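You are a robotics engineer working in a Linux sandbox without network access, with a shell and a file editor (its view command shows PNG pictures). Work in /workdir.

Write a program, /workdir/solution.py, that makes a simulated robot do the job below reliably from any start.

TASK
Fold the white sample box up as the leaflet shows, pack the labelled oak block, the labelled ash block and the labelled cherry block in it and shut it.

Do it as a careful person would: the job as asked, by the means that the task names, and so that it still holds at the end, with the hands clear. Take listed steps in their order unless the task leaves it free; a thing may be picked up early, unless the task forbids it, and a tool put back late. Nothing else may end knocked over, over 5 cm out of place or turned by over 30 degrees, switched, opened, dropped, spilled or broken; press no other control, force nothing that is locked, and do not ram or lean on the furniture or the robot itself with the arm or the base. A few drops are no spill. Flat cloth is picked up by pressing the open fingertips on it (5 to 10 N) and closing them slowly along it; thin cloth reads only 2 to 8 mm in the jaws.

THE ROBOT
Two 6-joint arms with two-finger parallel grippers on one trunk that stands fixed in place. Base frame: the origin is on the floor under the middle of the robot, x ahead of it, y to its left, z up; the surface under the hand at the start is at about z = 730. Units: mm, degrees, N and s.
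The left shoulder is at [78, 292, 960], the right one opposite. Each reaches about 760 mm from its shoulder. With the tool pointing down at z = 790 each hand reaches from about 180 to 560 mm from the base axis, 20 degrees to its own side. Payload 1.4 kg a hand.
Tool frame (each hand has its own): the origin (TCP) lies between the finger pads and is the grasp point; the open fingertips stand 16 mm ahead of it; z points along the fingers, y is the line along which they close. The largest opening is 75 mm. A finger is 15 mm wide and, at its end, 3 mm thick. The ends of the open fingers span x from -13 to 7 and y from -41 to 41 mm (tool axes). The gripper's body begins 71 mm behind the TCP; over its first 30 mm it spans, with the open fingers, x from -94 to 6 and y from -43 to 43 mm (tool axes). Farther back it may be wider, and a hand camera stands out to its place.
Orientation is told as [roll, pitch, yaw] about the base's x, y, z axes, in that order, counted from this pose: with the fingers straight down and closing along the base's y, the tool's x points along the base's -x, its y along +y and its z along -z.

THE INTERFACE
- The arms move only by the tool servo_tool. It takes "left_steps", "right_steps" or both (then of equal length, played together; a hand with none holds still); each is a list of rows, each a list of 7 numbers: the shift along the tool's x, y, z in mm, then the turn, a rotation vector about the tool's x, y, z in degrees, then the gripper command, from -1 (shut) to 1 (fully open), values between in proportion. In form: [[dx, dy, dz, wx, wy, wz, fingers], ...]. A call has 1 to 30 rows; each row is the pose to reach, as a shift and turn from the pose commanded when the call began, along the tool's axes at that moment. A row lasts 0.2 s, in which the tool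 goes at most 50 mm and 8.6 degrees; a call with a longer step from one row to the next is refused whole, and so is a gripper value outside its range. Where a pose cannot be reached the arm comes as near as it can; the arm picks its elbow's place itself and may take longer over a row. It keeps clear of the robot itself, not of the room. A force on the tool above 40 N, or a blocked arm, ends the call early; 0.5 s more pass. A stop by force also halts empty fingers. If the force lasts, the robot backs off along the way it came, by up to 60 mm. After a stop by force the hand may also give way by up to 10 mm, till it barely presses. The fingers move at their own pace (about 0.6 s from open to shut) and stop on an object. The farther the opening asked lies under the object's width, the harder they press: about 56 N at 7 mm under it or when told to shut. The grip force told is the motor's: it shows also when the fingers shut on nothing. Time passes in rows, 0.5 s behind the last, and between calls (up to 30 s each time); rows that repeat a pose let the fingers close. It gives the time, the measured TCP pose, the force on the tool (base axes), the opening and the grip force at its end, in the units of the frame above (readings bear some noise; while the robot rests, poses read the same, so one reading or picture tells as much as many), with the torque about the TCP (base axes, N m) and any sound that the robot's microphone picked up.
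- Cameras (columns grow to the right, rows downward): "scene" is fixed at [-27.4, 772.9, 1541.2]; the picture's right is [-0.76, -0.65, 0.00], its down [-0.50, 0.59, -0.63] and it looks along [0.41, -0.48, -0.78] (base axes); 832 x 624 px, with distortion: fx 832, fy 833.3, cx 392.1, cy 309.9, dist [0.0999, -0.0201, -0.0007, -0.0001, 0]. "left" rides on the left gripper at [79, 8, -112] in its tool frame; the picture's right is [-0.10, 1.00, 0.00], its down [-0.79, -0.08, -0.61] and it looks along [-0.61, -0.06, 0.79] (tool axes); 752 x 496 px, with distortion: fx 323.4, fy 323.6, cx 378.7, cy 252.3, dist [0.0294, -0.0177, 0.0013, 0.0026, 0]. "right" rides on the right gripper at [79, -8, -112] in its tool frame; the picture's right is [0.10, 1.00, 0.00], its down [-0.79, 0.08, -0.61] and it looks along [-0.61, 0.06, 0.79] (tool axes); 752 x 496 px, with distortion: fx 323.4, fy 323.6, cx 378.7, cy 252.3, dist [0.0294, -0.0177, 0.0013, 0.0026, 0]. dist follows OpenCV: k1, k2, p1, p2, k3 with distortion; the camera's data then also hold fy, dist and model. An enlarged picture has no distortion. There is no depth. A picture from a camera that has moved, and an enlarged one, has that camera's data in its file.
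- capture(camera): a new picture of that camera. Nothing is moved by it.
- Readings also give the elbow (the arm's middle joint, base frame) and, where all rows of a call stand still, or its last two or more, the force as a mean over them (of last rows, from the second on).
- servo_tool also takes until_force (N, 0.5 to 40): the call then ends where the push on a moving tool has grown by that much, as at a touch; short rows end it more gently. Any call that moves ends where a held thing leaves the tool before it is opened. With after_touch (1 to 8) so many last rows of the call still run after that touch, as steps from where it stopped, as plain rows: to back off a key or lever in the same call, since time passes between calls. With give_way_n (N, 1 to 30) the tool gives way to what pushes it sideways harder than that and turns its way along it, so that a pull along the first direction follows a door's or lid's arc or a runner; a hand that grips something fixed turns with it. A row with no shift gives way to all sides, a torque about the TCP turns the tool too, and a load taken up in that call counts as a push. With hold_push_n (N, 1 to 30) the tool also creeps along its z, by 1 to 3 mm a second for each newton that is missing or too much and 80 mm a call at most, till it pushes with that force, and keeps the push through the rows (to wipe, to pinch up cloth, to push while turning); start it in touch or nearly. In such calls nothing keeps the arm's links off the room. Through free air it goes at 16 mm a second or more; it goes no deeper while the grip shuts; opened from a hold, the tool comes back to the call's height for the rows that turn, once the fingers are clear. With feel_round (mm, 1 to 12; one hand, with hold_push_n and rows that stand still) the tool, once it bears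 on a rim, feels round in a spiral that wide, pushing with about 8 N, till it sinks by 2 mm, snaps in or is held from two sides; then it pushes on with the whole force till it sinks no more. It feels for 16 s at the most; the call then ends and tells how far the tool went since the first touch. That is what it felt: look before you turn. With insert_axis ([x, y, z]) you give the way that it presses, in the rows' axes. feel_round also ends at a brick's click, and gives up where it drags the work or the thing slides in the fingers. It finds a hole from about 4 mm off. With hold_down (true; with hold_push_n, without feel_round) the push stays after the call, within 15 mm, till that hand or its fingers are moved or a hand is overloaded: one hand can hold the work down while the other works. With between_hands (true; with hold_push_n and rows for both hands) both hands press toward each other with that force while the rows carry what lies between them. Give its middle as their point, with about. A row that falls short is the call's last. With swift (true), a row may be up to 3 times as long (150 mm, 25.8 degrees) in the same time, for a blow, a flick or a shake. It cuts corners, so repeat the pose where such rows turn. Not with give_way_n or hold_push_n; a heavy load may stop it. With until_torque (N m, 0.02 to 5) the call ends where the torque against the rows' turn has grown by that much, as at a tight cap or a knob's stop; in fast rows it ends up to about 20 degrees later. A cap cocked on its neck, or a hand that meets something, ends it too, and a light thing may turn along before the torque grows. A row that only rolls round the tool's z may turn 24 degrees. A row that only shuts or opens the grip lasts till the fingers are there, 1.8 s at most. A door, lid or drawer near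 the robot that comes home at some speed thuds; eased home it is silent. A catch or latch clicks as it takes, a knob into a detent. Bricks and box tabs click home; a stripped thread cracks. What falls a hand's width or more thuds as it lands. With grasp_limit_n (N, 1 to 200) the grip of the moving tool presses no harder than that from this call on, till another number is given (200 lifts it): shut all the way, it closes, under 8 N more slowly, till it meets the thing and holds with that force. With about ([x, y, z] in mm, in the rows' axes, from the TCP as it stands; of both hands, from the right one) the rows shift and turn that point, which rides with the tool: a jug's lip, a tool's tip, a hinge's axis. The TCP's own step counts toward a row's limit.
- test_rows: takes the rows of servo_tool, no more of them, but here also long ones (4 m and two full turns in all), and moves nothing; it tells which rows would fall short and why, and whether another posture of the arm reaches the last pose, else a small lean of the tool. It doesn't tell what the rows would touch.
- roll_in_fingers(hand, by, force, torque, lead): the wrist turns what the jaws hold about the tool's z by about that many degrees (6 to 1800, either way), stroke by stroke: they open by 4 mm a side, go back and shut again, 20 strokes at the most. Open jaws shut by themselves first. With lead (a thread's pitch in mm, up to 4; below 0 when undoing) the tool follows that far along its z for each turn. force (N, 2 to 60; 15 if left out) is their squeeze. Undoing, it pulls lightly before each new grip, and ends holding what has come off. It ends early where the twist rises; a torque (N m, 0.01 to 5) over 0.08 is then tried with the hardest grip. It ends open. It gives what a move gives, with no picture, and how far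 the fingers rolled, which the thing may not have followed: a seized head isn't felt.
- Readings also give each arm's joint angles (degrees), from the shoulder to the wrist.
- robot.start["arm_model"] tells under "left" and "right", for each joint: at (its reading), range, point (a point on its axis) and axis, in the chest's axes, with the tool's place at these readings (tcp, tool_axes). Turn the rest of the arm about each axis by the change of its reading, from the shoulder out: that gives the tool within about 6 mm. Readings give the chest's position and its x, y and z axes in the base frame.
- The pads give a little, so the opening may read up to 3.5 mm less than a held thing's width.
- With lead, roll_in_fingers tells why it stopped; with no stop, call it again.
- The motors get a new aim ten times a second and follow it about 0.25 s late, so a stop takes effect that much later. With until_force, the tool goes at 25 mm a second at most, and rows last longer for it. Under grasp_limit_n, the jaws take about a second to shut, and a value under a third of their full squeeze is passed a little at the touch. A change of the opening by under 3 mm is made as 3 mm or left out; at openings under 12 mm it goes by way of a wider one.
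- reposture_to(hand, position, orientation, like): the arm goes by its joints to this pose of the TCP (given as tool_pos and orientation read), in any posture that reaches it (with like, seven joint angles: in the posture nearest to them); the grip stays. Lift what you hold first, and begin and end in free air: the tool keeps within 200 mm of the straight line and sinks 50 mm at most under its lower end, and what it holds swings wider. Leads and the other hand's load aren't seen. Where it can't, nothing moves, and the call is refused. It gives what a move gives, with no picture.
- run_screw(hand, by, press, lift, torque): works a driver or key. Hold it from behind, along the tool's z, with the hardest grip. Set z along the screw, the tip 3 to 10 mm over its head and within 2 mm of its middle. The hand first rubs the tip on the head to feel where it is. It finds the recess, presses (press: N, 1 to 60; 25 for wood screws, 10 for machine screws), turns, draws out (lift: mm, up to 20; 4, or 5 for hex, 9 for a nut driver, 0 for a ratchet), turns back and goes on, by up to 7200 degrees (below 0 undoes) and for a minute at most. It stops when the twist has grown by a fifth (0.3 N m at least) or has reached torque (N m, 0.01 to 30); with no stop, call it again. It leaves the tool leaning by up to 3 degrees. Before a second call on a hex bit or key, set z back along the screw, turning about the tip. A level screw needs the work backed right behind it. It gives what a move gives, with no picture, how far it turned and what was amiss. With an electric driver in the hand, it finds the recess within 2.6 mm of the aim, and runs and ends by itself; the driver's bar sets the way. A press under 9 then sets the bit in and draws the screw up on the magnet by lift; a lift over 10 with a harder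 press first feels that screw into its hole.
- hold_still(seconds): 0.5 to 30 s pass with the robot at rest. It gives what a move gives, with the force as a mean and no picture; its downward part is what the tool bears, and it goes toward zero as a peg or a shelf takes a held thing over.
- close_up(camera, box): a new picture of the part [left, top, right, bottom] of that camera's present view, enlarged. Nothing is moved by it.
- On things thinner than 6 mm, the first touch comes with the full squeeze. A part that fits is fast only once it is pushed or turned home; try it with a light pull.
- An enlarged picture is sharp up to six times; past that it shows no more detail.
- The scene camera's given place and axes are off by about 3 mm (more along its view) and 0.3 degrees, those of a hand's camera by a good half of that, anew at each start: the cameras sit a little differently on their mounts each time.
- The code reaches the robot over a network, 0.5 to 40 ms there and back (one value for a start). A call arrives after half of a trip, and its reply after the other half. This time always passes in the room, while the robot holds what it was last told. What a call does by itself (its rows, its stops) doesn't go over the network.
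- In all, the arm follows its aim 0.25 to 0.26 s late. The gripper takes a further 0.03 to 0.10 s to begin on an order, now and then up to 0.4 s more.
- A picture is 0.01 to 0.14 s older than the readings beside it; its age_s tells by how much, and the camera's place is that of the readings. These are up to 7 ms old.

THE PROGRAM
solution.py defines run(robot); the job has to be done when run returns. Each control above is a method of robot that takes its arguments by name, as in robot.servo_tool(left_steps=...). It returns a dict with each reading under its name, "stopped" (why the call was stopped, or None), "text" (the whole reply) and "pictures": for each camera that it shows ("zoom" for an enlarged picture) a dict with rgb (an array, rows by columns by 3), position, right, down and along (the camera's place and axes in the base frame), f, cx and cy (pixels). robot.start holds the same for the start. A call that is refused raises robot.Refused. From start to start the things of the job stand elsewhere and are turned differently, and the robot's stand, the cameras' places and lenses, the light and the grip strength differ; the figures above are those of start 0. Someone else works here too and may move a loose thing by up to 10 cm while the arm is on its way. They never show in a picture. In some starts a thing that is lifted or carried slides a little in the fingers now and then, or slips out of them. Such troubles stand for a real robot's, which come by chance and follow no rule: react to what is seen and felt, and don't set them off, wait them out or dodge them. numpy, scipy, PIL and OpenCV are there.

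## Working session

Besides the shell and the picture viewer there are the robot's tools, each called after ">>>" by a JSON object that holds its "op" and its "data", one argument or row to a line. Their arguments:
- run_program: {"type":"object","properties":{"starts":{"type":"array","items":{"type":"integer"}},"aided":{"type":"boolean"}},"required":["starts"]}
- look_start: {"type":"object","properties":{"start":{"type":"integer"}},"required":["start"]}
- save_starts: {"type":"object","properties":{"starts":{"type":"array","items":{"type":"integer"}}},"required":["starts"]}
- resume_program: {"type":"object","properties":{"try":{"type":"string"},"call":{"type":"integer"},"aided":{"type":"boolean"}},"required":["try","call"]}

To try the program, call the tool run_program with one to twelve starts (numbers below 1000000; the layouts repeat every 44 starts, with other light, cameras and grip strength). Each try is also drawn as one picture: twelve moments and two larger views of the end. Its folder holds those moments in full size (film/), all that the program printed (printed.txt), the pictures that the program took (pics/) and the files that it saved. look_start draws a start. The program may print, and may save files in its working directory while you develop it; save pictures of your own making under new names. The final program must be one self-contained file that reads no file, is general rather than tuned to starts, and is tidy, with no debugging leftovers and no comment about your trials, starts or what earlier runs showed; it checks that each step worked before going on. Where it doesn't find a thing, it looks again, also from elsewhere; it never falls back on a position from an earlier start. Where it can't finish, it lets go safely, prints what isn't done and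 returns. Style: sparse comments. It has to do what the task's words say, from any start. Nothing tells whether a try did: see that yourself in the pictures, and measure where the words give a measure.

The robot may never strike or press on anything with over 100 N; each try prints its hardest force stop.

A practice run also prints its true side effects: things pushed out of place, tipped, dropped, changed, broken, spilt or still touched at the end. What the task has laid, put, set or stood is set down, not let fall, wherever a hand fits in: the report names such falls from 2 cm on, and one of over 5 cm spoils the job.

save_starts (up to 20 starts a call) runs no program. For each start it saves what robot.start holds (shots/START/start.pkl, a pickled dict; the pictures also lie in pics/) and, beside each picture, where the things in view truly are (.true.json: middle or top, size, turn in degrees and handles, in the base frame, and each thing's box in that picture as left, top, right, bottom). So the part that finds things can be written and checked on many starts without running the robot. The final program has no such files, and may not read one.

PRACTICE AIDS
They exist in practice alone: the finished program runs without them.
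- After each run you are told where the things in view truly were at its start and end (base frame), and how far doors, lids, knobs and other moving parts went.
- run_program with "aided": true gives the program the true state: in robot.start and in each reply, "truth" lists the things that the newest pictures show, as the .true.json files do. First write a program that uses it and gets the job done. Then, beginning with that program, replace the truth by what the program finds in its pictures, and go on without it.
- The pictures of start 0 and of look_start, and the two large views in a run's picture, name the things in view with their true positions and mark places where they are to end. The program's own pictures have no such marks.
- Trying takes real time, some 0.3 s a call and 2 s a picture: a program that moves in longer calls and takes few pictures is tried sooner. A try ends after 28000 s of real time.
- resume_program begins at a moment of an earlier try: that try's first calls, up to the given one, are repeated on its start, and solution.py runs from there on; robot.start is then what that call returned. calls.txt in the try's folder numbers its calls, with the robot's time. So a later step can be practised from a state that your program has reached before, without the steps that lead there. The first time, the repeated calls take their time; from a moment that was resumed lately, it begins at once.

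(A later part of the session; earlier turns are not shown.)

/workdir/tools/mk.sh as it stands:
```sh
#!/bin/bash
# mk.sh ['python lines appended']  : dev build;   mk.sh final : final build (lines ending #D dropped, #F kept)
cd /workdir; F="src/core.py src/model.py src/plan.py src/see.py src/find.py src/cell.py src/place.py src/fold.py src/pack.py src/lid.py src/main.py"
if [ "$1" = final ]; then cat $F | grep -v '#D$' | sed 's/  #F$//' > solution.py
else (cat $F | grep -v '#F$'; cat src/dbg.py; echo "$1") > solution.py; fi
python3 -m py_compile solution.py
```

```bash
cd /workdir; tools/mk.sh; cp solution.py /tmp/sol_a.py; export OMP_NUM_THREADS=1 OPENBLAS_NUM_THREADS=1; (nohup python3 tools/fake.py $(seq 1 2 43) > /tmp/fake_odd.txt 2>&1 &); (nohup python3 tools/fake.py $(seq 2 2 43) > /tmp/fake_even.txt 2>&1 &) ; cat src/core.py
```

```text
"""Folds the sample box, packs the three blocks in it and shuts it."""
import re
from collections import Counter, namedtuple
from contextlib import suppress
from itertools import product

import cv2
import numpy as np
from scipy.ndimage import map_coordinates
from scipy.spatial.distance import cdist
from scipy.spatial.transform import Rotation

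TABLE = 730.0
UP = np.array([0.0, 0.0, 1.0])
NONE = np.zeros(3)


class Trouble(Exception):
    """A step that could not be done."""


class NoWay(Trouble):
    """No clear way was found."""


# ---------------------------------------------------------------- geometry

def vec(*values):
    return np.array(values, float)


def unit(v):
    return np.asarray(v, float) / np.linalg.norm(v)


def rv(degrees):
    return cv2.Rodrigues(np.radians(np.asarray(degrees, float)))[0]


def turn_of(R):
    w = vec(R[2, 1] - R[1, 2], R[0, 2] - R[2, 0], R[1, 0] - R[0, 1]) / 2
    sine, cosine = np.linalg.norm(w), (np.trace(R) - 1) / 2
    if cosine < -0.99:
        return np.degrees(cv2.Rodrigues(np.ascontiguousarray(R))[0].ravel())
    return np.degrees(w * (np.arctan2(sine, cosine) / sine if sine > 1e-9 else 1.0))


def T(R=np.eye(3), p=NONE):
    M = np.eye(4)
    M[:3, :3] = R
    M[:3, 3] = p
    return M


def inv(M):
    return T(M[:3, :3].T, -M[:3, :3].T @ M[:3, 3])


def apply(M, points):
    return np.asarray(points, float) @ M[:3, :3].T + M[:3, 3]


def about(point, degrees):
    R = rv(degrees)
    return T(R, point - R @ point)


def squared(R):
    U, _, V = np.linalg.svd(R)
    return U @ V


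def blend(A, B, share):
    R = A[:3, :3] @ rv(turn_of(A[:3, :3].T @ B[:3, :3]) * share)
    return T(R, A[:3, 3] + (B[:3, 3] - A[:3, 3]) * share)


def gap(A, B):
    return np.linalg.norm(B[:3, 3] - A[:3, 3]), np.linalg.norm(turn_of(A[:3, :3].T @ B[:3, :3]))


def flat_pose(x, y, yaw, z=TABLE):
    return T(rv([0, 0, yaw]), [x, y, z])


def yaw_of(M):
    return np.degrees(np.arctan2(M[1, 0], M[0, 0]))


def wrap(angle, period=360.0):
    return (angle + period / 2) % period - period / 2


def cos(degrees):
    return np.cos(np.radians(degrees))


def sin(degrees):
    return np.sin(np.radians(degrees))


# ---------------------------------------------------------------- the arms

DOWN = np.diag([-1.0, 1.0, -1.0])
TIP = vec(1.5, 0, 16)
JOINTS = [0, 1, 3, 4, 5, 6]
STIFFNESS = np.radians([80, 80, 80, 10, 10, 10])  # N m per degree
FRICTION = vec(0.25, 1.0, 0.6, 0.5, 0.48, 0.42)  # degrees of lag
GIVE = 0.16  # mm per N that the readings don't show

# A pose of the tool, the force it is to exert at the tool point `at`, and its opening.
Aim = namedtuple('Aim', 'pose force at opening', defaults=(NONE, TIP, None))


def stacked(aims):
    return Aim(*(np.array(column, float) for column in zip(*aims)))


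def moved(frame, aim):
    return aim._replace(pose=frame @ aim.pose, force=aim.force @ frame[:3, :3].T)


def lifted(aim, height):
    return aim._replace(pose=T(p=UP * height) @ aim.pose, force=NONE)


def pressing(aim, press, sideways=NONE):
    return aim._replace(pose=T(p=-UP * GIVE * press) @ aim.pose, force=sideways - press * UP)


def placed(point, R, at=TIP):
    return T(R, np.asarray(point, float) - R @ at)


def leaning(heading, lean):
    """Fingers level with each other, pointing down and by `lean` toward the heading."""
    return rv([0, 0, heading]) @ rv([0, -lean, 0]) @ DOWN


def sole(lean):
    return vec(1.5 + 5.5 * np.clip(lean / 5, -1, 1), 0, 16)


class Kinematics:
    def __init__(self, model, chest):
        self.axes = np.array([unit(a) for a in np.array(model['axis'])[JOINTS]])
        self.points = p = np.array(model['point'])[JOINTS] + chest
        self.zero = np.array(model['at'])[JOINTS]
        self.limits = np.array(model['range'], float)[JOINTS]
        self.tool = T(squared(np.array(model['tool_axes']).T), np.array(model['tcp']) + chest)
        wrist = p[5] + self.axes[5] * ((p[4] - p[5]) @ self.axes[5])
        self.wrist = apply(inv(self.tool), wrist)
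        self.lengths = np.linalg.norm([p[2] - p[1], p[3] - p[2], wrist - p[3]], axis=1)
        self.neck = np.linalg.norm((p[1] - p[0])[:2])
        shapes = self.shape(self.pose(self.zero + np.eye(7, 6, -1)))[0]
        self.signs = np.sign(np.diag(shapes[1:] - shapes[0]))
        self.origin = self.zero - self.signs * shapes[0]

    def chain(self, q):
        """The tool's pose, and each joint's axis and a point on it; q may hold many postures."""
        M, axes, points = np.broadcast_to(np.eye(4), q.shape[:-1] + (4, 4)), [], []
        for axis, point, angle in zip(self.axes, self.points, (q - self.zero).T):
            axes.append(M[..., :3, :3] @ axis)
            points.append(M[..., :3, :3] @ point + M[..., :3, 3])
            K = np.zeros((4, 4))
            K[:3] = np.c_[np.cross(np.eye(3), axis), np.cross(point, axis)]
            M = M @ (np.eye(4) + np.multiply.outer(sin(angle), K) + np.multiply.outer(1 - cos(angle), K @ K))
        return M @ self.tool, np.stack(axes, -2), np.stack(points, -2)

    def pose(self, q):
        return self.chain(q)[0]

    def torques(self, q, force, at):
        M, axes, points = self.chain(q)
        point = (M[..., :3, :3] @ at[..., None])[..., 0] + M[..., :3, 3]
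        return (np.cross(axes, point[..., None, :] - points) * force[..., None, :]).sum(-1) / 1000

    def shape(self, poses):
        """For many poses at once: the links' angles, the reach left, and shoulder, elbow and wrist points."""
        upper, fore, hand = self.lengths
        x, z = poses[:, :3, 0], poses[:, :3, 2]
        wrist = poses[:, :3, :3] @ self.wrist + poses[:, :3, 3]
        heading = np.arctan2(*(wrist - self.points[0])[:, 1::-1].T)
        out = np.c_[np.cos(heading), np.sin(heading), 0 * heading]

        def ray(rise):
            return out * np.cos(rise)[:, None] + UP * np.sin(rise)[:, None]
        shoulder = vec(*self.points[0][:2], self.points[1][2]) + self.neck * out
        pitch = np.arctan2((z * out).sum(1), -z[:, 2]) - np.pi / 2
        knuckle = wrist - hand * ray(pitch)
        d = knuckle - shoulder
        span = np.linalg.norm(d, axis=1)
        rise = np.arctan2(d[:, 2], (d * out).sum(1)) + np.arccos(
            np.clip((upper ** 2 + span ** 2 - fore ** 2) / (2 * upper * span), -1, 1))
        bend = np.arccos(np.clip((span ** 2 - upper ** 2 - fore ** 2) / (2 * upper * fore), -1, 1))
        across = ray(pitch + np.pi / 2)
        sway = np.arcsin(np.clip((z * np.cross(UP, out)).sum(1), -1, 1))
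        roll = np.arctan2((np.cross(x, across) * z).sum(1), -(x * across).sum(1))
        angles = np.degrees(np.c_[heading, rise, bend, rise - bend - pitch, sway, roll])
        return angles, upper + fore - span, (shoulder, shoulder + upper * ray(rise), knuckle, wrist, across)

    def inverse(self, poses):
        """Joint angles for each pose, and the degrees left to the nearest limit."""
        angles, reach, _ = self.shape(poses)
        q = self.origin + self.signs * angles
        slack = np.minimum(q - self.limits[:, 0], self.limits[:, 1] - q).min(1)
        return q, np.minimum(slack, reach / 2 - 1)


class Arm:
    """Plans in true coordinates and makes up for joint offsets, friction and softness."""

    def __init__(self, cell, hand):
        start = cell.robot.start
        self.cell, self.hand = cell, hand
        self.kin = Kinematics(start['arm_model'][hand], vec(0, 0, round(start['chest position'][2])))
        self.offset, self.bias, self.lag = np.zeros(6), vec(0, 0, -0.3, 0, 0, 0), FRICTION.copy()
        self.opening, self.adrift, self.laden = self.read('opening'), False, False
        self.rest, self.brace = vec(-15, -5, 95, 70, 90, 0), None
        self.mount = inv(self.kin.pose(self.joints())) @ camera_pose(start['pictures'][hand])
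        self.restart()

    def read(self, name):
        return self.cell.reply[f'{self.hand}_{name}']

    def joints(self):
        return np.array(self.read('joint angles'))[JOINTS]

    def read_pose(self):
        roll, pitch, yaw = self.read('orientation')
        return T(rv([0, 0, yaw]) @ rv([0, pitch, 0]) @ rv([roll, 0, 0]) @ DOWN, self.read('tool_pos'))

    def restart(self):
        self.sent, self.q = self.read_pose(), self.joints()
        self.side, self.torque, self.force = np.zeros(6), np.zeros(6), NONE

    def pose(self):
        return self.kin.pose(self.joints() + self.offset)

    def goal(self):
        return self.kin.pose(self.q + self.offset)

    def command(self, q, torque):
        self.side = np.clip(self.side + (q - self.q) / 0.05, -1, 1)
        self.q, self.torque = q, torque
        row = {self: (self.kin.pose(q + self.bias + self.lag * self.side + torque / STIFFNESS), self.opening)}
        if self.brace:
            arm, hold = self.brace
            row.update(arm.command(arm.q, arm.kin.torques(arm.q, hold.force - self.force * (0.5, 0.5, 0), hold.at)))
        return row

    def solve(self, pose):
        (q,), (slack,) = self.kin.inverse(pose[None])
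        if slack < -4:
            raise Trouble('a pose is out of the %s arm\'s reach' % self.hand)
        return q - self.offset

    def row(self, aim):
        q, self.force = self.solve(aim.pose), aim.force
        return self.command(q, self.kin.torques(q, aim.force, aim.at))

    def move(self, *aims, step=30.0, turn=6.0, hold=0, ease=False, **options):
        """Goes through the aims in straight lines."""
        rows = []
        for aim in aims:
            self.solve(aim.pose)
        for aim in aims:
            A, B, torque, force = self.goal() @ T(p=aim.at), aim.pose @ T(p=aim.at), self.torque, self.force
            change = np.abs(self.kin.torques(self.q, aim.force, aim.at) - torque).max()
            count = int(np.ceil(max(*np.divide(gap(A, B), (step, turn)), change / 0.7, 1.0) - 0.01))
            self.opening = self.opening if aim.opening is None else aim.opening
            shares = np.arange(1, count + 1) / count
            if ease and aim is aims[-1]:
                shares = np.r_[shares[:-1], 1 - vec(0.45, 0.15, 0.03, 0) / count]
            for share in shares:
                q = self.kin.inverse((blend(A, B, share) @ T(p=-aim.at))[None])[0][0] - self.offset
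                self.force = force + share * (aim.force - force)
                rows.append(self.command(q, torque + share * (self.kin.torques(q, aim.force, aim.at) - torque)))
        self.send(rows + rows[-1:] * hold, **options)

    def follow(self, aims, limit=8.0, gain=0.7, **options):
        """Goes from aim to aim against a load, adding what force it takes to stay on the way."""
        extra = NONE
        for aim in aims:
            self.move(aim._replace(force=aim.force + extra), **options)
            levers = self.kin.torques(self.q, np.eye(3), aim.at)
            give = levers / STIFFNESS @ levers.T * np.radians(1000) + GIVE * np.eye(3)
            extra = extra + gain * np.linalg.solve(give, apply(aim.pose, aim.at) - apply(self.pose(), aim.at))
            extra = extra * min(1, limit / np.linalg.norm(extra))

    def swing(self, *stops, pace=7.0):
        rows = []
        for q in stops:
            start = self.q
            count = int(np.ceil(max(np.abs((q - start) / [0.8, 0.8, 1, 1, 1, 1.2]).max() / pace, 1)))
            rows += [self.command(start + (q - start) * (i + 1) / count, np.zeros(6)) for i in range(count)]
        self.send(rows, grasp_limit_n=200)

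    def grip(self, opening, hold=0, **options):
        self.opening = opening
        self.send([self.command(self.q, self.torque)] * (1 + hold), **options)

    def settle(self, within=1.5):
        """In free air, corrects what the readings say is left of the way."""
        for _ in range(2):
            shift, turn = gap(self.pose() @ T(p=TIP), self.goal() @ T(p=TIP))
            if shift < within and turn < 0.4 * within:
                return
            error = np.clip(self.q - self.joints(), -1.2, 1.2)
            before = self.bias + self.lag * self.side
            self.side = np.where(np.abs(error) > 0.25, np.sign(error), self.side)
            self.bias = np.clip(self.bias + 0.5 * error, -1.2, 1.2)
            after = self.bias + self.lag * self.side
            self.send([{self: (self.kin.pose(self.q + before + (after - before) * share), self.opening)}
                       for share in (0.55, 0.8, 0.93, 1.0)])

    def send(self, rows, **options):
        """Each row tells the pose to command and the opening, for this arm and for one that braces it."""
        arms, again = list(rows[0]), 0
        while rows:
            steps, last = [], {arm: arm.sent for arm in arms}
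            for row in rows:
                count = int(max(max(np.divide(gap(last[arm], row[arm][0]), (49.0, 8.4))) for arm in arms)) + 1
                steps += [{arm: (blend(last[arm], row[arm][0], (i + 1) / count), row[arm][1]) for arm in arms}
                          for i in range(count)]
                last = {arm: row[arm][0] for arm in arms}
            tables, rows = {}, steps[30:]
            for arm in arms:
                back, table = inv(arm.sent), tables.setdefault(arm.hand + '_steps', [])
                for arm.sent, opening in (step[arm] for step in steps[:30]):
                    D = back @ arm.sent
                    table.append([float(x) for x in (*D[:3, 3], *turn_of(D[:3, :3]), np.clip(opening / 37.5 - 1, -1, 1))])
            reply = self.cell.order('servo_tool', **tables, **options)
            short = [float(mm) + 4 * float(degrees)
                     for mm, degrees in re.findall(r'short by ([\d.]+) mm and ([\d.]+) degrees', reply['text'])]
            for arm in arms:
                arm.adrift |= bool(short or reply['stopped'])
            # A pad that merely comes off the card stops the call too.
            parted = re.search(r'row (\d+).*left the tool', reply['stopped'] or '')
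            if parted and not self.laden and again < 4:
                rows, again = steps[max(int(parted.group(1)) - 2, 0):], again + 1
                for arm in arms:
                    arm.sent = arm.read_pose()
            elif reply['stopped'] or max(short, default=0) > 12:
                for arm in arms:
                    arm.restart()
                raise Trouble('the %s arm was stopped' % self.hand)

    def anchor(self):
        """In free air after a stop: commands a known pose, from which the rows count again."""
        R = self.sent[:3, :3] @ DOWN
        angles = np.degrees([np.arctan2(R[2, 1], R[2, 2]), -np.arcsin(R[2, 0]), np.arctan2(R[1, 0], R[0, 0])])
        with suppress(self.cell.robot.Refused):
            self.cell.order('reposture_to', hand=self.hand, position=self.sent[:3, 3].tolist(), orientation=angles.tolist(),
                            like=list(self.read('joint angles')))
            self.adrift = False
```

```bash
cd /workdir; cat src/model.py src/plan.py src/cell.py
```

```text
# ---------------------------------------------------------------- the blank
# Box axes: u across the box, v from its front toward the lid, w up from the table.

CARD = 3.0


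def mirrored(points):
    return points + [(-u, v) for u, v in points[::-1]]


def make_panels():
    """name: (parent, point on the crease, crease axis, outline, outline edges that are creases)"""
    panels = {
        'base': (None, None, None, mirrored([(96.5, -86.5), (96.5, 86.5)]), range(4)),
        'front': ('base', (0, -86.5), (-1, 0), mirrored([(97.5, -134.7), (97.5, -86.5)]), (1, 3)),
        'top': ('front', (0, -134.7), (-1, 0), mirrored([(93.2, -141.4), (93.2, -134.7)]), (1, 3)),
        'inner': ('top', (0, -141.4), (-1, 0),
                  mirrored([(35.0, -186.0), (37.0, -189.2), (68.2, -189.2), (70.2, -186.0), (90.3, -186.0),
                            (93.0, -141.4)]), (5,)),
        'back': ('base', (0, 86.5), (1, 0), mirrored([(96.2, 86.5), (96.2, 134.7)]), (1, 3)),
        'lid': ('back', (0, 134.7), (1, 0), mirrored([(92.2, 134.7), (92.2, 297.2)]), range(4)),
        'tuck': ('lid', (0, 297.2), (1, 0), mirrored([(86.7, 297.2), (75.3, 336.3)]), (3,)),
    }
    for tag, s in (('+', 1), ('-', -1)):
        def half(points):
            return [(s * u, v) for u, v in points]
        panels['side' + tag] = ('base', (s * 96.5, 0), (0, -s),
                                half([(96.5, -83.2), (143.5, -83.2), (143.5, 83.2), (96.5, 83.2)]), (0, 2, 3))
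        panels['front ear' + tag] = ('side' + tag, (0, -83.2), (-1, 0),
                                     half([(99.6, -83.2), (99.6, -142.2), (131.8, -142.2), (141.8, -122.0),
                                           (141.8, -83.2)]), (4,))
        panels['back ear' + tag] = ('side' + tag, (0, 83.2), (1, 0),
                                    half([(99.6, 83.2), (99.6, 138.3), (132.0, 138.3), (141.8, 118.3),
                                          (141.8, 83.2)]), (4,))
        panels['wing' + tag] = ('lid', (s * 92.2, 0), (0, -s),
                                half([(92.2, 140.7), (99.5, 142.0), (107.0, 147.3), (115.3, 156.5),
                                      (123.5, 169.3), (131.7, 185.3), (131.7, 274.5), (92.2, 290.2)]), (7,))
    return panels


PANELS = make_panels()
CREASES = [name for name in PANELS if name != 'base']
SLOTS = [[(s * 34.4, -77.2), (s * 70.8, -77.2), (s * 70.8, -81.7), (s * 34.4, -81.7)] for s in (1, -1)]


def family(name):
    return [name] + [kin for child in CREASES if PANELS[child][0] == name for kin in family(child)]


def panel_frames(angles):
    """For each panel, the motion that takes its place in the flat blank to its folded place."""
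    frames = {'base': np.eye(4)}
    for name in CREASES:
        parent, point, axis = PANELS[name][:3]
        p = np.array([*point, CARD / 2])
        R = rv(np.array([*axis, 0.0]) * angles.get(name, 0.0))
        frames[name] = frames[parent] @ T(R, p - R @ p)
    return frames


def face_samples(spacing=12.0):
    samples = {}
    for name, panel in PANELS.items():
        outline = np.array(panel[3], np.float32)
        low, high = outline.min(0), outline.max(0)
        u, v = (np.linspace(a, b, int((b - a) / spacing) + 2) for a, b in zip(low, high))
        samples[name] = np.array([(x, y, CARD / 2) for x in u for y in v
                                  if cv2.pointPolygonTest(outline, (float(x), float(y)), True) > -2])
    return samples


FACE_POINTS = face_samples()


def card_points(angles, names=PANELS, above=8.0):
    """Points of the panels that stand up from the table, in box axes."""
    frames = panel_frames(angles)
    points = np.concatenate([apply(frames[name], FACE_POINTS[name]) for name in names])
    return np.r_[points[points[:, 2] > above], [(0, 0, -500)]]

# ---------------------------------------------------------------- keeping clear

# Balls in tool axes (x, y, z, radius); a finger's y counts outward from its pad.
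FINGER = np.array([(1.5, 1, 10, 6), (-3, 3, -3, 9), (-3, 4, -20, 11), (-22, 4, -14, 9), (-5, 9, -42, 14),
                   (-42, 7, -36, 13), (-30, 12, -56, 15), (-66, 10, -52, 13), (-89, 14, -64, 15), (-44, 12, -74, 15),
                   (-3, 15, -57, 13)])
HOUSING = np.array([(x, y, -75, 22) for x in (-10, -44, -78) for y in (-24, 24)]
                   + [(-44, 0, z, 33) for z in (-112, -145, -175)]
                   + [(5, 0, -122, 13), (32, 0, -122, 12), (58, 0, -122, 12), (87, 0, -123, 19)])
HAND = np.r_[FINGER, FINGER * vec(1, -1, 1, 1), HOUSING][:, :3]
SPREAD = np.outer(np.repeat([0.5, -0.5, 0], [len(FINGER), len(FINGER), len(HOUSING)]), [0, 1, 0])
RADII = np.r_[FINGER[:, 3], FINGER[:, 3], HOUSING[:, 3], 34, 36, 36, 44, 42, 42, 42, 42, 46, 42, 42]
TIPS = [0, 1, len(FINGER), len(FINGER) + 1]
PLATFORM = vec(-300, -440, 795), vec(175, 440, 868)


def balls(arm, poses, opening):
    """Centres of the balls that cover the arm, for each pose."""
    own = HAND + np.multiply.outer(opening, SPREAD)
    shoulder, elbow, knuckle, wrist, across = arm.kin.shape(poses)[2]
    links = ([wrist + 74 * across, (2 * wrist + knuckle) / 3 + 66 * across, (2 * wrist + knuckle) / 3 - 10 * across]
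             + [knuckle + (elbow - knuckle) * k for k in np.linspace(0, 1, 6)]
             + [elbow + (shoulder - elbow) * k for k in (0.25, 0.5)])
    return np.concatenate([own @ poses[:, :3, :3].transpose(0, 2, 1) + poses[:, None, :3, 3], np.stack(links, 1)], 1)


def outside(points, low, high):
    d = np.maximum(low - points, points - high)
    return np.linalg.norm(np.maximum(d, 0), axis=-1) + np.minimum(d.max(-1), 0)


def apart(centres, points, radii=0.0):
    """For each set of balls, its distance from the points."""
    return ((cdist(centres.reshape(-1, 3), points) - radii).min(1).reshape(len(centres), -1) - RADII).min(1)


def body_room(arm, centres):
    """How far the balls are from the robot's platform, and the hand from its own shoulder and upper arm."""
    hand, shoulder = centres[:, :len(HAND)], arm.kin.points[0] * (1, 1, 0)
    own = np.concatenate([centres[:, -2:], np.broadcast_to(shoulder + np.outer((890, 960), UP), (len(centres), 2, 3))], 1)
    near = np.linalg.norm(hand[:, :, None] - own[:, None], axis=-1) - RADII[:len(HAND), None] - (42, 42, 58, 70)
    return np.minimum((outside(centres, *PLATFORM) - RADII).min(1), near.min((1, 2)))


def room(cell, arm, poses, opening, ignored=None):
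    """For each pose, how far the arm is from its limits and from the fixed things."""
    centres = balls(arm, poses, opening)
    margins = [2 * arm.kin.inverse(poses)[1], body_room(arm, centres),
               np.delete(centres[..., 2] - RADII - TABLE, TIPS, 1).min(1) * 3]
    for name, (frame, low, high) in cell.obstacles.items():
        if name != ignored:
            margins.append((outside(apply(inv(frame), centres), low, high) - RADII).min(1))
    return np.min(margins, 0)


def loaded(cell, arm, aims):
    """Room for the stacked aims and for the poses commanded to exert their forces, and how far those lead."""
    q = arm.kin.inverse(aims.pose)[0] - arm.offset
    led = arm.kin.pose(q + arm.kin.torques(q, aims.force, aims.at) / STIFFNESS)
    centres = balls(arm, led, aims.opening)
    margin = np.min([room(cell, arm, aims.pose, aims.opening), 4 * arm.kin.inverse(led)[1] + 4, body_room(arm, centres)], 0)
    return margin, centres, np.linalg.norm(led[:, :3, 3] - aims.pose[:, :3, 3], axis=1)


def backed(pose, distance):
    return pose @ T(p=-UP * distance)


def raised(pose, height):
    return T(p=UP * max(0.0, TABLE + height - apply(pose, TIP)[2])) @ pose


def way_room(cell, arm, stops):
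    """The least room on a way that goes by the joints from stop to stop."""
    q = np.concatenate([np.linspace(a, b, int(np.abs(b - a).max() / 3) + 2)[1:] for a, b in zip(stops, stops[1:])])
    poses, other = arm.kin.pose(q + arm.offset), cell.other(arm)
    centres = balls(arm, poses, arm.opening)
    return min(room(cell, arm, poses, arm.opening).min(), apart(centres, cell.card()).min(), centres[:, TIPS, 2].min() - TABLE - 12,
               apart(centres, balls(other, other.pose()[None], other.opening)[0], RADII).min() - 8)


def travel(cell, arm, pose):
    """Through the air to the pose, by the shortest way that is clear."""
    def joints(M):
        (q,), (slack,) = arm.kin.inverse(M[None])
        return q - arm.offset if slack > -1 else None
    if arm.adrift:
        arm.anchor()
    here, end = arm.goal(), joints(pose)
    if end is None:
        raise Trouble('a pose is out of reach')
    ways = [[arm.q, end]]
    for height in (90, 140, 200):
        for a, b in ((raised(here, height), raised(pose, height)),
                     (backed(here, height - 50), backed(pose, height - 50))):
            stops = [q for q in (joints(a), joints(b)) if q is not None]
            ways += [[arm.q, *stops, end]]
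    plain, dice = ways[1:], np.random.default_rng(0)
    for i in range(150):
        way = plain[i % len(plain)]
        middle = (way[1] + way[-2] + arm.rest * i / 75) / (2 + i / 75) + dice.normal(0, 8 + i / 8, 6)
        if np.all(np.abs(middle - arm.kin.limits.mean(1)) < np.ptp(arm.kin.limits, axis=1) / 2 - 4):
            ways.append([way[0], way[1], middle, way[-2], way[-1]])
    enough = min(16.0, way_room(cell, arm, [end, end]) - 2, way_room(cell, arm, [arm.q, arm.q]) - 2)
    margins = []
    for i, way in enumerate(ways):
        margins.append(way_room(cell, arm, way))
        if max(margins) >= enough - i / 25:
            break
    if max(margins) < min(enough - 5, 0):
        raise NoWay('there is no clear way for the %s arm' % arm.hand)
    arm.swing(*ways[int(np.argmax(margins))][1:])


def retreat(cell, arm, distance):
    """Draws the hand back and up, as far as the arm can and by the line that has most room."""
    here, other = arm.goal(), cell.other(arm)
    others, options = balls(other, other.goal()[None], other.opening)[0], []
    for upward in (0.5, 0.0, 1.0):
        way = unit(upward * UP - (1 - upward) * here[:3, 2]) * distance
        poses = np.array([T(p=way * share) @ here for share in np.linspace(0, 1, 9)])
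        margin = np.minimum(room(cell, arm, poses, arm.opening), apart(balls(arm, poses, arm.opening), others, RADII) - 4)
        count = np.argmax(np.r_[margin < min(margin[0], 2) - 1, True])
        options.append((count, poses[count - 1]))
    arm.move(Aim(max(options, key=lambda option: option[0])[1]), step=15)


def park(cell, arm):
    if np.abs(arm.q - arm.rest).max() > 3:
        travel(cell, arm, arm.kin.pose(arm.rest + arm.offset))


def bring(cell, arm, aim, *later):
    """To the aim, with the other arm sent to rest if it is in the way there or at the later aims."""
    arm.opening = aim.opening
    other, aims = cell.other(arm), stacked([aim, *later])
    centres = np.r_[balls(arm, aims.pose, aims.opening), loaded(cell, arm, aims)[1]]
    if apart(centres, balls(other, other.pose()[None], other.opening)[0], RADII).min() < 30:
        park(cell, other)
    try:
        travel(cell, arm, aim.pose)
    except NoWay:
        park(cell, other)
        travel(cell, arm, aim.pose)

# ---------------------------------------------------------------- looking

class Cell:
    """The robot, and what is known of the things before it."""

    def __init__(self, robot):
        self.robot, self.reply, self.heard = robot, robot.start, ''
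        self.box, self.angles, self.locked = flat_pose(400, 170, 0), dict.fromkeys(CREASES, 0.0), set()
        self.mount_errors = {name: np.zeros(6) for name in MOUNT}
        self.obstacles, self.table_edge = {}, 0.0
        self.chosen, self.failures = None, Counter()
        self.arms = {hand: Arm(self, hand) for hand in ('left', 'right')}

    def other(self, arm):
        return self.arms['left' if arm.hand == 'right' else 'right']

    def card(self, names=PANELS, above=8.0):
        return apply(self.box, card_points(self.angles, names, above))

    def order(self, control, **arguments):
        self.reply = getattr(self.robot, control)(**arguments)
        self.heard += self.reply.get('heard') or ''
        return self.reply

    def wait(self, seconds=0.5):
        self.order('hold_still', seconds=seconds)

    def look(self, name):
        return View(self, name, self.robot.capture(camera=name)['pictures'][name])

    def zoom(self):
        scene = self.robot.start['pictures']['scene']
        local = apply(inv(camera_pose(scene)), self.card(above=-9)[:-1])
        pixels = local[:, :2] / local[:, 2:] * scene['f'] + (scene['cx'], scene['cy'])
        part = np.clip([pixels.min(0) - 45, pixels.max(0) + 45], 0, scene['rgb'].shape[1::-1]).astype(int)
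        return View(self, 'scene', self.robot.close_up(camera='scene', box=part.ravel().tolist())['pictures']['zoom'])


def in_sight(cameras, points):
    """For each place of a hand's camera, the share of the points that the gripper leaves in its picture."""
    local = (points - cameras[:, None, :3, 3]) @ cameras[:, :3, :3]
    x, y = np.moveaxis(local[..., :2] / np.maximum(local[..., 2:], 1), -1, 0)
    return ((np.abs(x) < 1.08) & (y > -0.73) & (y < 0.9 * np.maximum(0, np.abs(x) - 0.35) - 0.2)).mean(1)


def lookouts(arm, middle, distances, slants, count=4000):
    """Places of the arm's camera that have the middle in the upper half of the picture."""
    low, high = (-180, slants[0], -180, -28, distances[0]), (180, slants[1], 180, -20, distances[1])
    draws = np.random.default_rng(len(arm.cell.failures)).uniform(low, high, (count, 5))
    rays = Rotation.from_euler('ZYZ', draws[:, :3] + (0, 180, 0), degrees=True)
    cameras = np.tile(np.eye(4), (count, 1, 1))
    cameras[:, :3, :3] = (rays * Rotation.from_euler('X', draws[:, 3:4], degrees=True)).as_matrix()
    cameras[:, :3, 3] = middle - draws[:, 4:] * rays.apply(UP)
    return cameras


def go_look(cell, arm, points, earlier=(), distances=(270, 400), slants=(15, 50), focus=None):
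    """Takes the arm's camera to where it sees these points, in a posture unlike those of earlier views."""
    focus, other, now = points if focus is None else focus, cell.other(arm), arm.goal() @ arm.mount
    middle = (points.min(0) + points.max(0) + 2 * focus.mean(0)) / 4
    cameras = np.r_[[now], lookouts(arm, middle, distances, slants)]
    q, slack = arm.kin.inverse(cameras @ inv(arm.mount))
    rays = cameras[:, :3, 3] - middle
    distance = np.linalg.norm(rays, axis=1)
    merit = 20 * in_sight(cameras, points) + 20 * in_sight(cameras, focus) - np.abs(q - arm.q).max(1) / 25 - distance / 50
    merit += np.minimum(rays[:, 1] * (1 if arm.hand == 'left' else -1), 60) / 25
    merit[0] += 3 if distances[0] < distance[0] < distances[1] + 30 and rays[0, 2] > distance[0] * cos(slants[1] + 3) else -99
    if len(earlier):
        merit += np.minimum(cdist(q, np.array(earlier)).min(1), 80) / 4
    best = np.argsort(-merit)
    best = best[slack[best] > 6][:300]
    poses = cameras[best] @ inv(arm.mount)
    centres = balls(arm, poses, 75.0)
    margin = np.min([room(cell, arm, poses, 75.0) + 10, apart(centres, cell.card()), centres[:, TIPS, 2].min(1) - TABLE - 55,
                     apart(centres, balls(other, other.goal()[None], other.opening)[0], RADII) - 10], 0)
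    for i in best[margin > 25][:4]:
        with suppress(NoWay):
            return travel(cell, arm, cameras[i] @ inv(arm.mount)) if i else None


def check(cell, *worked):
    """Looks at the box with all cameras, and again from elsewhere while they leave doubt."""
    box, angles, views = cell.box, dict(cell.angles), []
    shown = {name for crease in worked for name in family(crease)}
    for again in range(4):
        points = cell.card(above=-9)[:-1:6]
        for arm in cell.arms.values():
            go_look(cell, arm, points, [view.q for view in views if view.arm is arm], focus=cell.card(shown or PANELS, -9)[:-1:3])
        cell.wait()
        views = views[-3:] + [cell.look('left'), cell.look('right'), cell.zoom() if again < 2 else cell.look('scene')]
        doubts = track(cell, views, worked)
        found, share = support(cell, views)
        report(cell, views, worked, doubts)  #D
        if found < 60 or share < 0.6:
            cell.box, cell.angles = box, dict(angles)
        elif again or share > 0.7 and all(doubts[name] < 3 or name == 'inner' for name in worked):
            return
    raise Trouble('the box is not to be seen')


def glance(cell, arm):
    """Just before a hand touches the box: whether it is still there, and just where as seen from this hand."""
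    cell.wait()
    last, views = cell.box, [cell.look(arm.hand), cell.look('scene')]
    locate(cell, views)
    if np.any(np.greater(gap(last, cell.box), (7, 2.5))):
        raise Trouble('the box has moved')
    cell.box = last
    refine(cell, views[:1], (3, 2, 1.5), {name: 2.0 for name in CREASES if cell.angles[name] > 3}, shift=2.0)
    glanced(cell, views, last)  #D


def calibrate(cell):
    """Finds the flat blank, and learns from views of it how the arms' readings and the cameras' places are off."""
    views = [cell.look('scene')]
    cell.box = search(views, lambda eye: box_edges(flat_pose(400, 170, 0), cell.angles, eye), flat_pose(400, 170, 0), 220, 60, 12)[0]
    refine(cell, views, (12, 8, 5, 3, 2), {}, True)
    sights, points = [cell.look(hand) for hand in cell.arms], cell.card(above=-9)[:-1:6]
    for view in sights:
        register(cell, views, view)
    sights = [views[0], *sights]
    frame, score = find_leaflet(sights)
    cell.obstacles['leaflet'] = leaflet_block(T(p=(-25, 0, 0)) @ frame, 240) if score > 20 else leaflet_block(flat_pose(530, 0, 0), 900)
    postures = {arm: [arm.q] for arm in cell.arms.values()}
    for _ in range(7):
        for arm, earlier in postures.items():
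            go_look(cell, arm, points, earlier, (200, 330), (10, 55))
            earlier.append(arm.q)
        cell.wait()
        for hand in cell.arms:
            register(cell, views, cell.look(hand))
    for view in sights:
        view.locate()
    frame, score = find_leaflet(sights)
    if score > 20:
        cell.obstacles['leaflet'] = leaflet_block(frame)
    calibrated(cell, views, frame, score)  #D
    enough = all(sum(view.arm is arm for view in views) >= 4 for arm in postures)
    return sights + views[-6:] if enough and support(cell, [cell.look('scene')])[1] > 0.72 else None


def scout(cell, arm, spot, earlier=(), radius=130):
    """The blocks that this hand's camera sees from above the spot."""
    ring = np.arange(0, 360, 20)
    go_look(cell, arm, spot + radius * np.c_[cos(ring), sin(ring), 0 * ring], earlier, (280, 420), (0, 28 + 6 * len(earlier)))
    cell.wait()
    return blocks_in(cell, cell.look(arm.hand), spot, radius + 110)


def blocks_in(cell, view, spot, span):
    board, *corners = cell.obstacles['board']
    blocks = []
    for block in find_blocks(view, spot, span, TABLE + BOARD[2] + BLOCK[2]):
        ray = apply(block.pose, (LABEL_PLACE, 0, BLOCK[2] / 2)) - view.eye
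        drop = 0 if outside(apply(inv(board), block.pose[:3, 3]), *corners) < 0 else BOARD[2] - CARD / 2
        blocks.append(block._replace(pose=T(p=-drop * ray / ray[2]) @ block.pose))
    spotted(cell, view, blocks)  #D
    return blocks


def find_board(cell, views):
    """The board lies under the row of blocks."""
    arm, earlier = cell.arms['right'], []
    blocks = max((blocks_in(cell, view, vec(450, -180, TABLE), 320) for view in views), key=len)
    for place in [(450, -200), (300, -280), (600, -200), (450, -380), (450, -50), (450, -200)]:
        spot = np.mean([block.pose[:3, 3] for block in blocks], 0) if blocks else vec(*place, TABLE + 30)
        blocks = scout(cell, arm, spot, earlier)
        earlier.append(arm.q)
        if len(blocks) >= 3:
            break
    if not blocks:
        raise Trouble('the blocks are not to be seen')
    middle = np.median([block.pose[:3, 3] for block in blocks], 0)
    yaw = np.median([wrap(yaw_of(inv(blocks[0].pose) @ block.pose), 180) for block in blocks]) + yaw_of(blocks[0].pose)
    return flat_pose(*middle[:2], yaw), -BOARD / 2 * (1, 1, 2), vec(*BOARD[:2] / 2, BOARD[2] + BLOCK[2])


def survey(cell):
    # Till the board is found, it may lie anywhere.
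    cell.obstacles['board'] = flat_pose(0, 0, 0), vec(-2000, -2000, -99), vec(2000, 2000, 35)
    for _ in range(3):
        views = calibrate(cell)
        if views:
            break
        for arm in cell.arms.values():
            arm.offset[:] = 0
            park(cell, arm)
        cell.wait()
    else:
        raise Trouble('the blank is not to be seen')
    cell.obstacles['board'] = find_board(cell, views[:3])
    cell.table_edge = find_table_edge(cell, views)
    note('board', cell.obstacles['board'][0][:2, 3], round(yaw_of(cell.obstacles['board'][0])), 'edge', cell.table_edge)  #D
    check(cell)
```

```bash
cd /workdir; cat src/place.py
```

```text
# ---------------------------------------------------------------- placing and holding the box

Choice = namedtuple('Choice', 'score work holds')
HOLD_WIDTH, LONGEST_LEAD = 30.0, 102.0


class Work:
    """One way for one hand to do a job on the box. Its aims are in box axes."""
    cost = 0.0

    def __init__(self, cell, arm, *manner):
        self.cell, self.arm, self.fix, self.key = cell, arm, np.eye(4), (type(self), arm, *manner)

    def strain(self, spots):
        """What it costs to have the box held at these spots."""
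        return 0.0

    def perform(self, hold=None):
        """Runs the work; with a hold, the other hand presses the box down meanwhile."""
        cell, holder = self.cell, Work(self.cell, self.cell.other(self.arm))
        self.come(look=hold is None)
        if hold is None:
            return self.run()
        holder.arm.opening = hold.opening
        travel(cell, holder.arm, cell.box @ lifted(hold, 25).pose)
        glance(cell, self.arm)
        holder.stand(hold, -hold.force[2])
        self.arm.brace = holder.arm, moved(cell.box, pressing(hold, -hold.force[2]))
        self.run()
        self.arm.brace = None
        holder.step_off(hold, 30)

    def go(self, *aims, **options):
        self.arm.move(*[moved(self.cell.box @ self.fix, aim) for aim in aims], **options)

    def row(self, aim):
        self.arm.opening = aim.opening
        return self.arm.row(moved(self.cell.box @ self.fix, aim))

    def follow(self, *aims):
        self.arm.follow([moved(self.cell.box @ self.fix, aim) for aim in aims], step=8)

    def come(self, *aims, look=True):
        bring(self.cell, self.arm, *[moved(self.cell.box, aim) for aim in aims or self.outline()])
        if look:
            glance(self.cell, self.arm)

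    def stand(self, aim, press, sideways=NONE):
        self.go(lifted(aim, 8), step=15, ease=True)
        self.arm.settle()
        self.go(lifted(aim, 0), *(pressing(aim, n) for n in (2, 4, 8) if n < press), pressing(aim, press, sideways), step=3)

    def touch(self, aim, press=7.0):
        """Stands on the aim and takes its height from what is felt."""
        self.stand(aim, press)
        error = self.where(aim.at)[2] - apply(pressing(aim, press).pose, aim.at)[2]
        self.fix = T(p=UP * np.clip(error, -5, 5)) @ self.fix
        note('   touch', round(error, 1))  #D

    def step_off(self, aim, height):
        self.go(pressing(aim, 3), lifted(aim, 4), lifted(aim, height), step=15)

    def where(self, at):
        return apply(inv(self.cell.box @ self.fix) @ self.arm.pose(), at)


def footholds(spots, opening, leans=(-15, 0, 15, 25, 35, 42)):
    return [Aim(placed((*spot, CARD), leaning(heading, lean), sole(lean)), NONE, sole(lean), opening)
            for spot in spots for heading in range(-180, 180, 15) for lean in leans]


def capped(margin):
    return np.minimum(margin, 25) + 0.05 * margin


class Holds:
    """The aims at which the other hand may press on the box while the work is at these points of its outline."""

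    def __init__(self, aims, press, during=slice(None), card=None):
        self.aims, self.press, self.during, self.card = aims, press, during, card
        self.stack = stacked([pressing(aim, 1.0) for aim in aims])
        self.spots = np.array([apply(aim.pose, aim.at) for aim in aims])

    def reachable(self, cell, box, arm):
        aims = moved(box, self.stack._replace(force=self.stack.force * self.press))
        near = np.flatnonzero(arm.kin.inverse(aims.pose)[1] > 0)
        aims = Aim(*(column[near] for column in aims))
        press = self.press * np.minimum(1, LONGEST_LEAD / loaded(cell, arm, aims)[2])
        margin, led, _ = loaded(cell, arm, aims._replace(force=aims.force * press[:, None] / self.press))
        cost = 5 * np.arccos(-aims.pose[:, 2, 2].clip(-1, 1)) + 0.5 * (self.press - press)
        good = np.flatnonzero(margin > 0)
        return near[good], margin[good], cost[good], press[good], balls(arm, aims.pose[good], aims.opening[good]), led[good]

    def best(self, reachable, work, own, ahead, card, ceiling, floor):
        index, margin, cost, press, centres, led = reachable
        best, own, ahead = (floor, None), own[self.during], ahead[self.during]
        if not len(index):
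            return best
        points, radii = own.reshape(-1, 3), np.tile(RADII, len(own))
        margin = np.minimum(margin, apart(centres, points, radii) - 8)
        cost = cost + (work.strain(self.spots[index]) if self.card is None else 0)
        for i in np.argsort(cost - capped(margin))[:60]:
            if min(ceiling, capped(margin[i]) - cost[i]) <= best[0]:
                break
            m = min(margin[i], 2 * apart(centres[i:i + 1], card)[0],
                    apart(np.array([led[i], centres[i]]), np.r_[points, ahead.reshape(-1, 3)], np.tile(radii, 2)).min() - 4)
            if min(ceiling, capped(m) - cost[i]) > best[0]:
                best = min(ceiling, capped(m) - cost[i]), self.aims[index[i]]._replace(force=-UP * press[i])
        return best


def standing_on(spots, press):
    return Holds(footholds(spots, HOLD_WIDTH), press)


class Job:
    """The ways of doing one job, and what the other hand has to do meanwhile."""

    def __init__(self, cell, works, moving=(), sweep=(), *holds):
        self.cell, self.works, self.holds = cell, works, holds
        self.outlines = {arm: stacked([aim for work in works if work.arm is arm for aim in work.outline()])
                         for arm in {work.arm for work in works}}
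        self.still = card_points(cell.angles, [name for name in PANELS if name not in moving])
        self.swept = np.concatenate([self.still] + [card_points({**cell.angles, **angles}, moving) for angles in sweep])

    def rate_works(self, box):
        rated = []
        for arm, outline in self.outlines.items():
            works = [work for work in self.works if work.arm is arm]
            aims = moved(box, outline)
            margin, led, lead = loaded(self.cell, arm, aims)
            centres = balls(arm, aims.pose, aims.opening)
            margin = np.minimum(margin, (125 - lead) / 2).reshape(len(works), -1).min(1)
            for work, m, own, ahead in zip(works, margin, np.split(centres, len(works)), np.split(led, len(works))):
                if m > 0:
                    m = min(m, 3 * apart(own, apply(box, self.still)).min() + 10)
                rated.append((capped(m) - work.cost - 3 * self.cell.failures[work.key], work, own, ahead))
        return sorted(rated, key=lambda item: -item[0])

    def rate(self, box, only=None):
        best, reachable = Choice(-99.0, None, ()), {}
        for score, work, own, ahead in self.rate_works(box)[:16]:
            if score <= best.score or only not in (None, work):
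                continue
            other, chosen = self.cell.other(work.arm), []
            for holds in self.holds:
                if (holds, other) not in reachable:
                    reachable[holds, other] = holds.reachable(self.cell, box, other)
                card = apply(box, self.swept if holds.card is None else holds.card)
                score, hold = holds.best(reachable[holds, other], work, own, ahead, card, score, best.score)
                if hold is None:
                    break
                chosen.append(hold)
            else:
                best = Choice(score, work, chosen)
        return best


class Both:
    """A job that is to be done where the next one has room too."""

    def __init__(self, first, second):
        self.first, self.second = first, second

    def rate(self, box):
        choice = self.first.rate(box)
        return choice if choice.score < -10 else choice._replace(score=min(choice.score, self.second.rate(box).score))


def fits(cell, box, points):
    """By how much the box at that place clears the leaflet and the board, and stays on the table."""
    points = apply(box, points)
    margins = [outside(apply(inv(frame), points), low, high).min() for frame, low, high in cell.obstacles.values()]
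    return min(margins + [apply(box, (0, 50, 0))[0] - cell.table_edge - 50])


def better_place(cell, job, least):
    """The nearest place for the box where the job has room to spare."""
    points = card_points(cell.angles, above=-9)[:-1:3]
    here = vec(*cell.box[:2, 3], yaw_of(cell.box))
    yaws = range(-36, 37, 9) if standing(cell) else here[2:]
    grid = np.array([(x, y, yaw) for x in range(330, 520, 15) for y in range(0, 300, 25) for yaw in yaws], float)
    grid = grid[np.argsort(np.linalg.norm((grid - here) * (1, 0.6, 2.2), axis=1))]
    best, tried = (least, None), []
    for place in grid:
        box = flat_pose(*place)
        margin = fits(cell, box, points)
        if margin < 12 or any(np.abs((place - p) / (16, 26, 10)).max() < 1 and s < -25 for p, s in tried):
            continue
        if min(fits(cell, blend(cell.box, box, share), points) for share in (0.33, 0.67)) < min(6, fits(cell, cell.box, points) - 3):
            continue
        score = job.rate(box).score
        tried.append((place, score))
        score = min(score, 1.3 * margin)
        if score > best[0]:
            best = (score, box)
        if best[1] is not None and best[0] > 21 - len(tried) / 12 or len(tried) > 200:
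            break
    note('   searched', len(tried), round(best[0]), best[1] is not None and (best[1][:2, 3], round(yaw_of(best[1]))))  #D
    return best[1]


def standing(cell):
    return [name for name in ('side+', 'side-') if cell.angles[name] > 50]


def best_on_way(cell, job, goal):
    """Of the job's ways, the one with most room while the box goes to the goal."""
    scores = {}
    for share in (0, 0.5, 1):
        for score, work, *_ in job.rate_works(blend(cell.box, goal, share)):
            scores[work] = min(score, scores.get(work, 99))
    return max(scores.items(), key=lambda item: item[1])


class Wall(Work):
    """Grasps a side wall from above, and leaves it as upright as it will stay."""

    def __init__(self, cell, arm, name, along, flip, lean):
        super().__init__(cell, arm, along, flip, lean)
        self.name, self.side, self.cost = name, np.sign(PANELS[name][1][0]), abs(lean) / 8 + abs(along) / 20
        self.grasp = placed((self.side * 96.5, along, 26 if cell.locked else 19), leaning(90 * flip, lean), sole(lean))

    @classmethod
    def ways(cls, cell, name, leans):
        return [cls(cell, arm, name, along, flip, lean)
                for arm in cell.arms.values() for along in (-35, 0, 35) for flip in (1, -1) for lean in leans]

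    def aim(self, angle=90.0, opening=1.0):
        return Aim(about(vec(self.side * 96.5, 0, 1.5), (0, self.side * (90 - angle), 0)) @ self.grasp, NONE, NONE, opening)

    def astride(self, height):
        splay = 47 * cos(self.cell.angles[self.name])
        opening = abs(splay) + (28 if self.cell.locked else 36)
        return moved(T(p=(self.side * splay / 2, 0, height)), self.aim(90, opening))

    def outline(self):
        return [self.astride(55), self.astride(0)]

    def take(self, force):
        self.go(self.astride(36), self.astride(0), step=15, ease=True)
        self.go(self.aim(), hold=5, grasp_limit_n=force)
        told(self, 'wall')  #D
        if self.arm.read('opening') > 8:
            raise Trouble('the jaws have not closed on the wall')

    def leave(self):
        angle = 90 if self.cell.locked else 96
        self.go(self.aim(angle), hold=1)
        self.go(self.aim(angle, 28), hold=1)
        self.go(lifted(self.aim(90, 28), 60), step=15)

    def run(self):
        self.take(20)
        self.leave()


def carry(cell, goal):
    """Takes the box by a standing side and slides it to the goal, or as far toward it as a hand can."""
    jobs = [Job(cell, Wall.ways(cell, name, (-30, -15, 0, 15, 30)), family(name)) for name in standing(cell)]
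    for share in (1.0, 0.6, 0.3):
        end = blend(cell.box, goal, share)
        wall, score = max((best_on_way(cell, job, end) for job in jobs), key=lambda option: option[1])
        if score > 2:
            break
    else:
        return slide(cell, goal)
    note('  carry', wall.arm.hand, wall.name, wall.key[2:], round(score), share)  #D
    park(cell, cell.other(wall.arm))
    wall.come()
    wall.take(20)
    cell.box = end
    wall.go(wall.aim(), step=15, turn=4, ease=True)
    wall.arm.settle()
    wall.leave()


class Slide(Work):
    """Shifts the box under two fingertips, which can't turn it."""
    PRESS = 8.0

    def __init__(self, cell, arm, hold):
        super().__init__(cell, arm)
        self.hold, self.cost = hold, 20 + 20 * hold.pose[2, 2]

    def outline(self):
        return [lifted(self.hold, 30), pressing(self.hold, self.PRESS)]


def slide(cell, goal):
    way = goal[:3, 3] - cell.box[:3, 3]
    end, holds = T(p=1.15 * way) @ cell.box, footholds([(0, 0), (0, 40), (0, -30)], 70, (0, 15, 25, 35))
    hand, score = best_on_way(cell, Job(cell, [Slide(cell, arm, hold) for arm in cell.arms.values() for hold in holds]), end)
    note('  slide', hand.arm.hand, round(score))  #D
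    if score < -3:
        raise Trouble('the box is out of reach')
    park(cell, cell.other(hand.arm))
    hand.come()
    hand.stand(hand.hold, hand.PRESS)
    cell.box = end
    hand.go(pressing(hand.hold, hand.PRESS, 2.8 * way / max(np.linalg.norm(way), 6) @ end[:3, :3]), step=12, hold=1)
    hand.step_off(hand.hold, 60)
    cell.box = T(p=-0.15 * way) @ end


def let_go(cell):
    for arm in cell.arms.values():
        arm.brace, arm.laden = None, False
    for arm in sorted(cell.arms.values(), key=lambda arm: np.linalg.norm(arm.force)):
        if apply(arm.pose(), TIP)[2] < TABLE + 60 or apart(balls(arm, arm.pose()[None], arm.opening), cell.card()) < 5:
            with suppress(Trouble):
                arm.move(Aim(arm.pose()))
            with suppress(Trouble):
                arm.grip(min(arm.read('opening') + 16, 75), hold=1, grasp_limit_n=200)
            with suppress(Trouble):
                retreat(cell, arm, 70)


def attempt(cell, action, *worked):
    """Whether the action ran through; lets go if not, and looks at what has come of it."""
    try:
        action()
        through = True
    except Trouble as trouble:
        note('TROUBLE', trouble); peek(cell)  #D
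        let_go(cell)
        through = False
    check(cell, *worked)
    return through


def arrange(cell, job, least=8.0):
    """How to do the job; the box is slid elsewhere first if the arms have too little room."""
    for _ in range(5):
        choice = job.rate(cell.box)
        goal = None if choice.score >= least else better_place(cell, job, choice.score + 3)
        if goal is None:
            break
        attempt(cell, lambda: (carry if standing(cell) else slide)(cell, goal), *standing(cell))
        least -= 1.5
    else:
        choice = job.rate(cell.box)
    if choice.score < -4 - 3 * sum(cell.failures.values()):
        raise Trouble('the arms have no room at the box')
    cell.chosen = choice.work.key
    tell(cell, choice)  #D
    return choice


def perform(cell, job, worked, least=4.0):
    checkpoint(cell)  #D
    _, work, holds = arrange(cell, job, least)
    return attempt(cell, lambda: work.perform(*holds), *worked)
```

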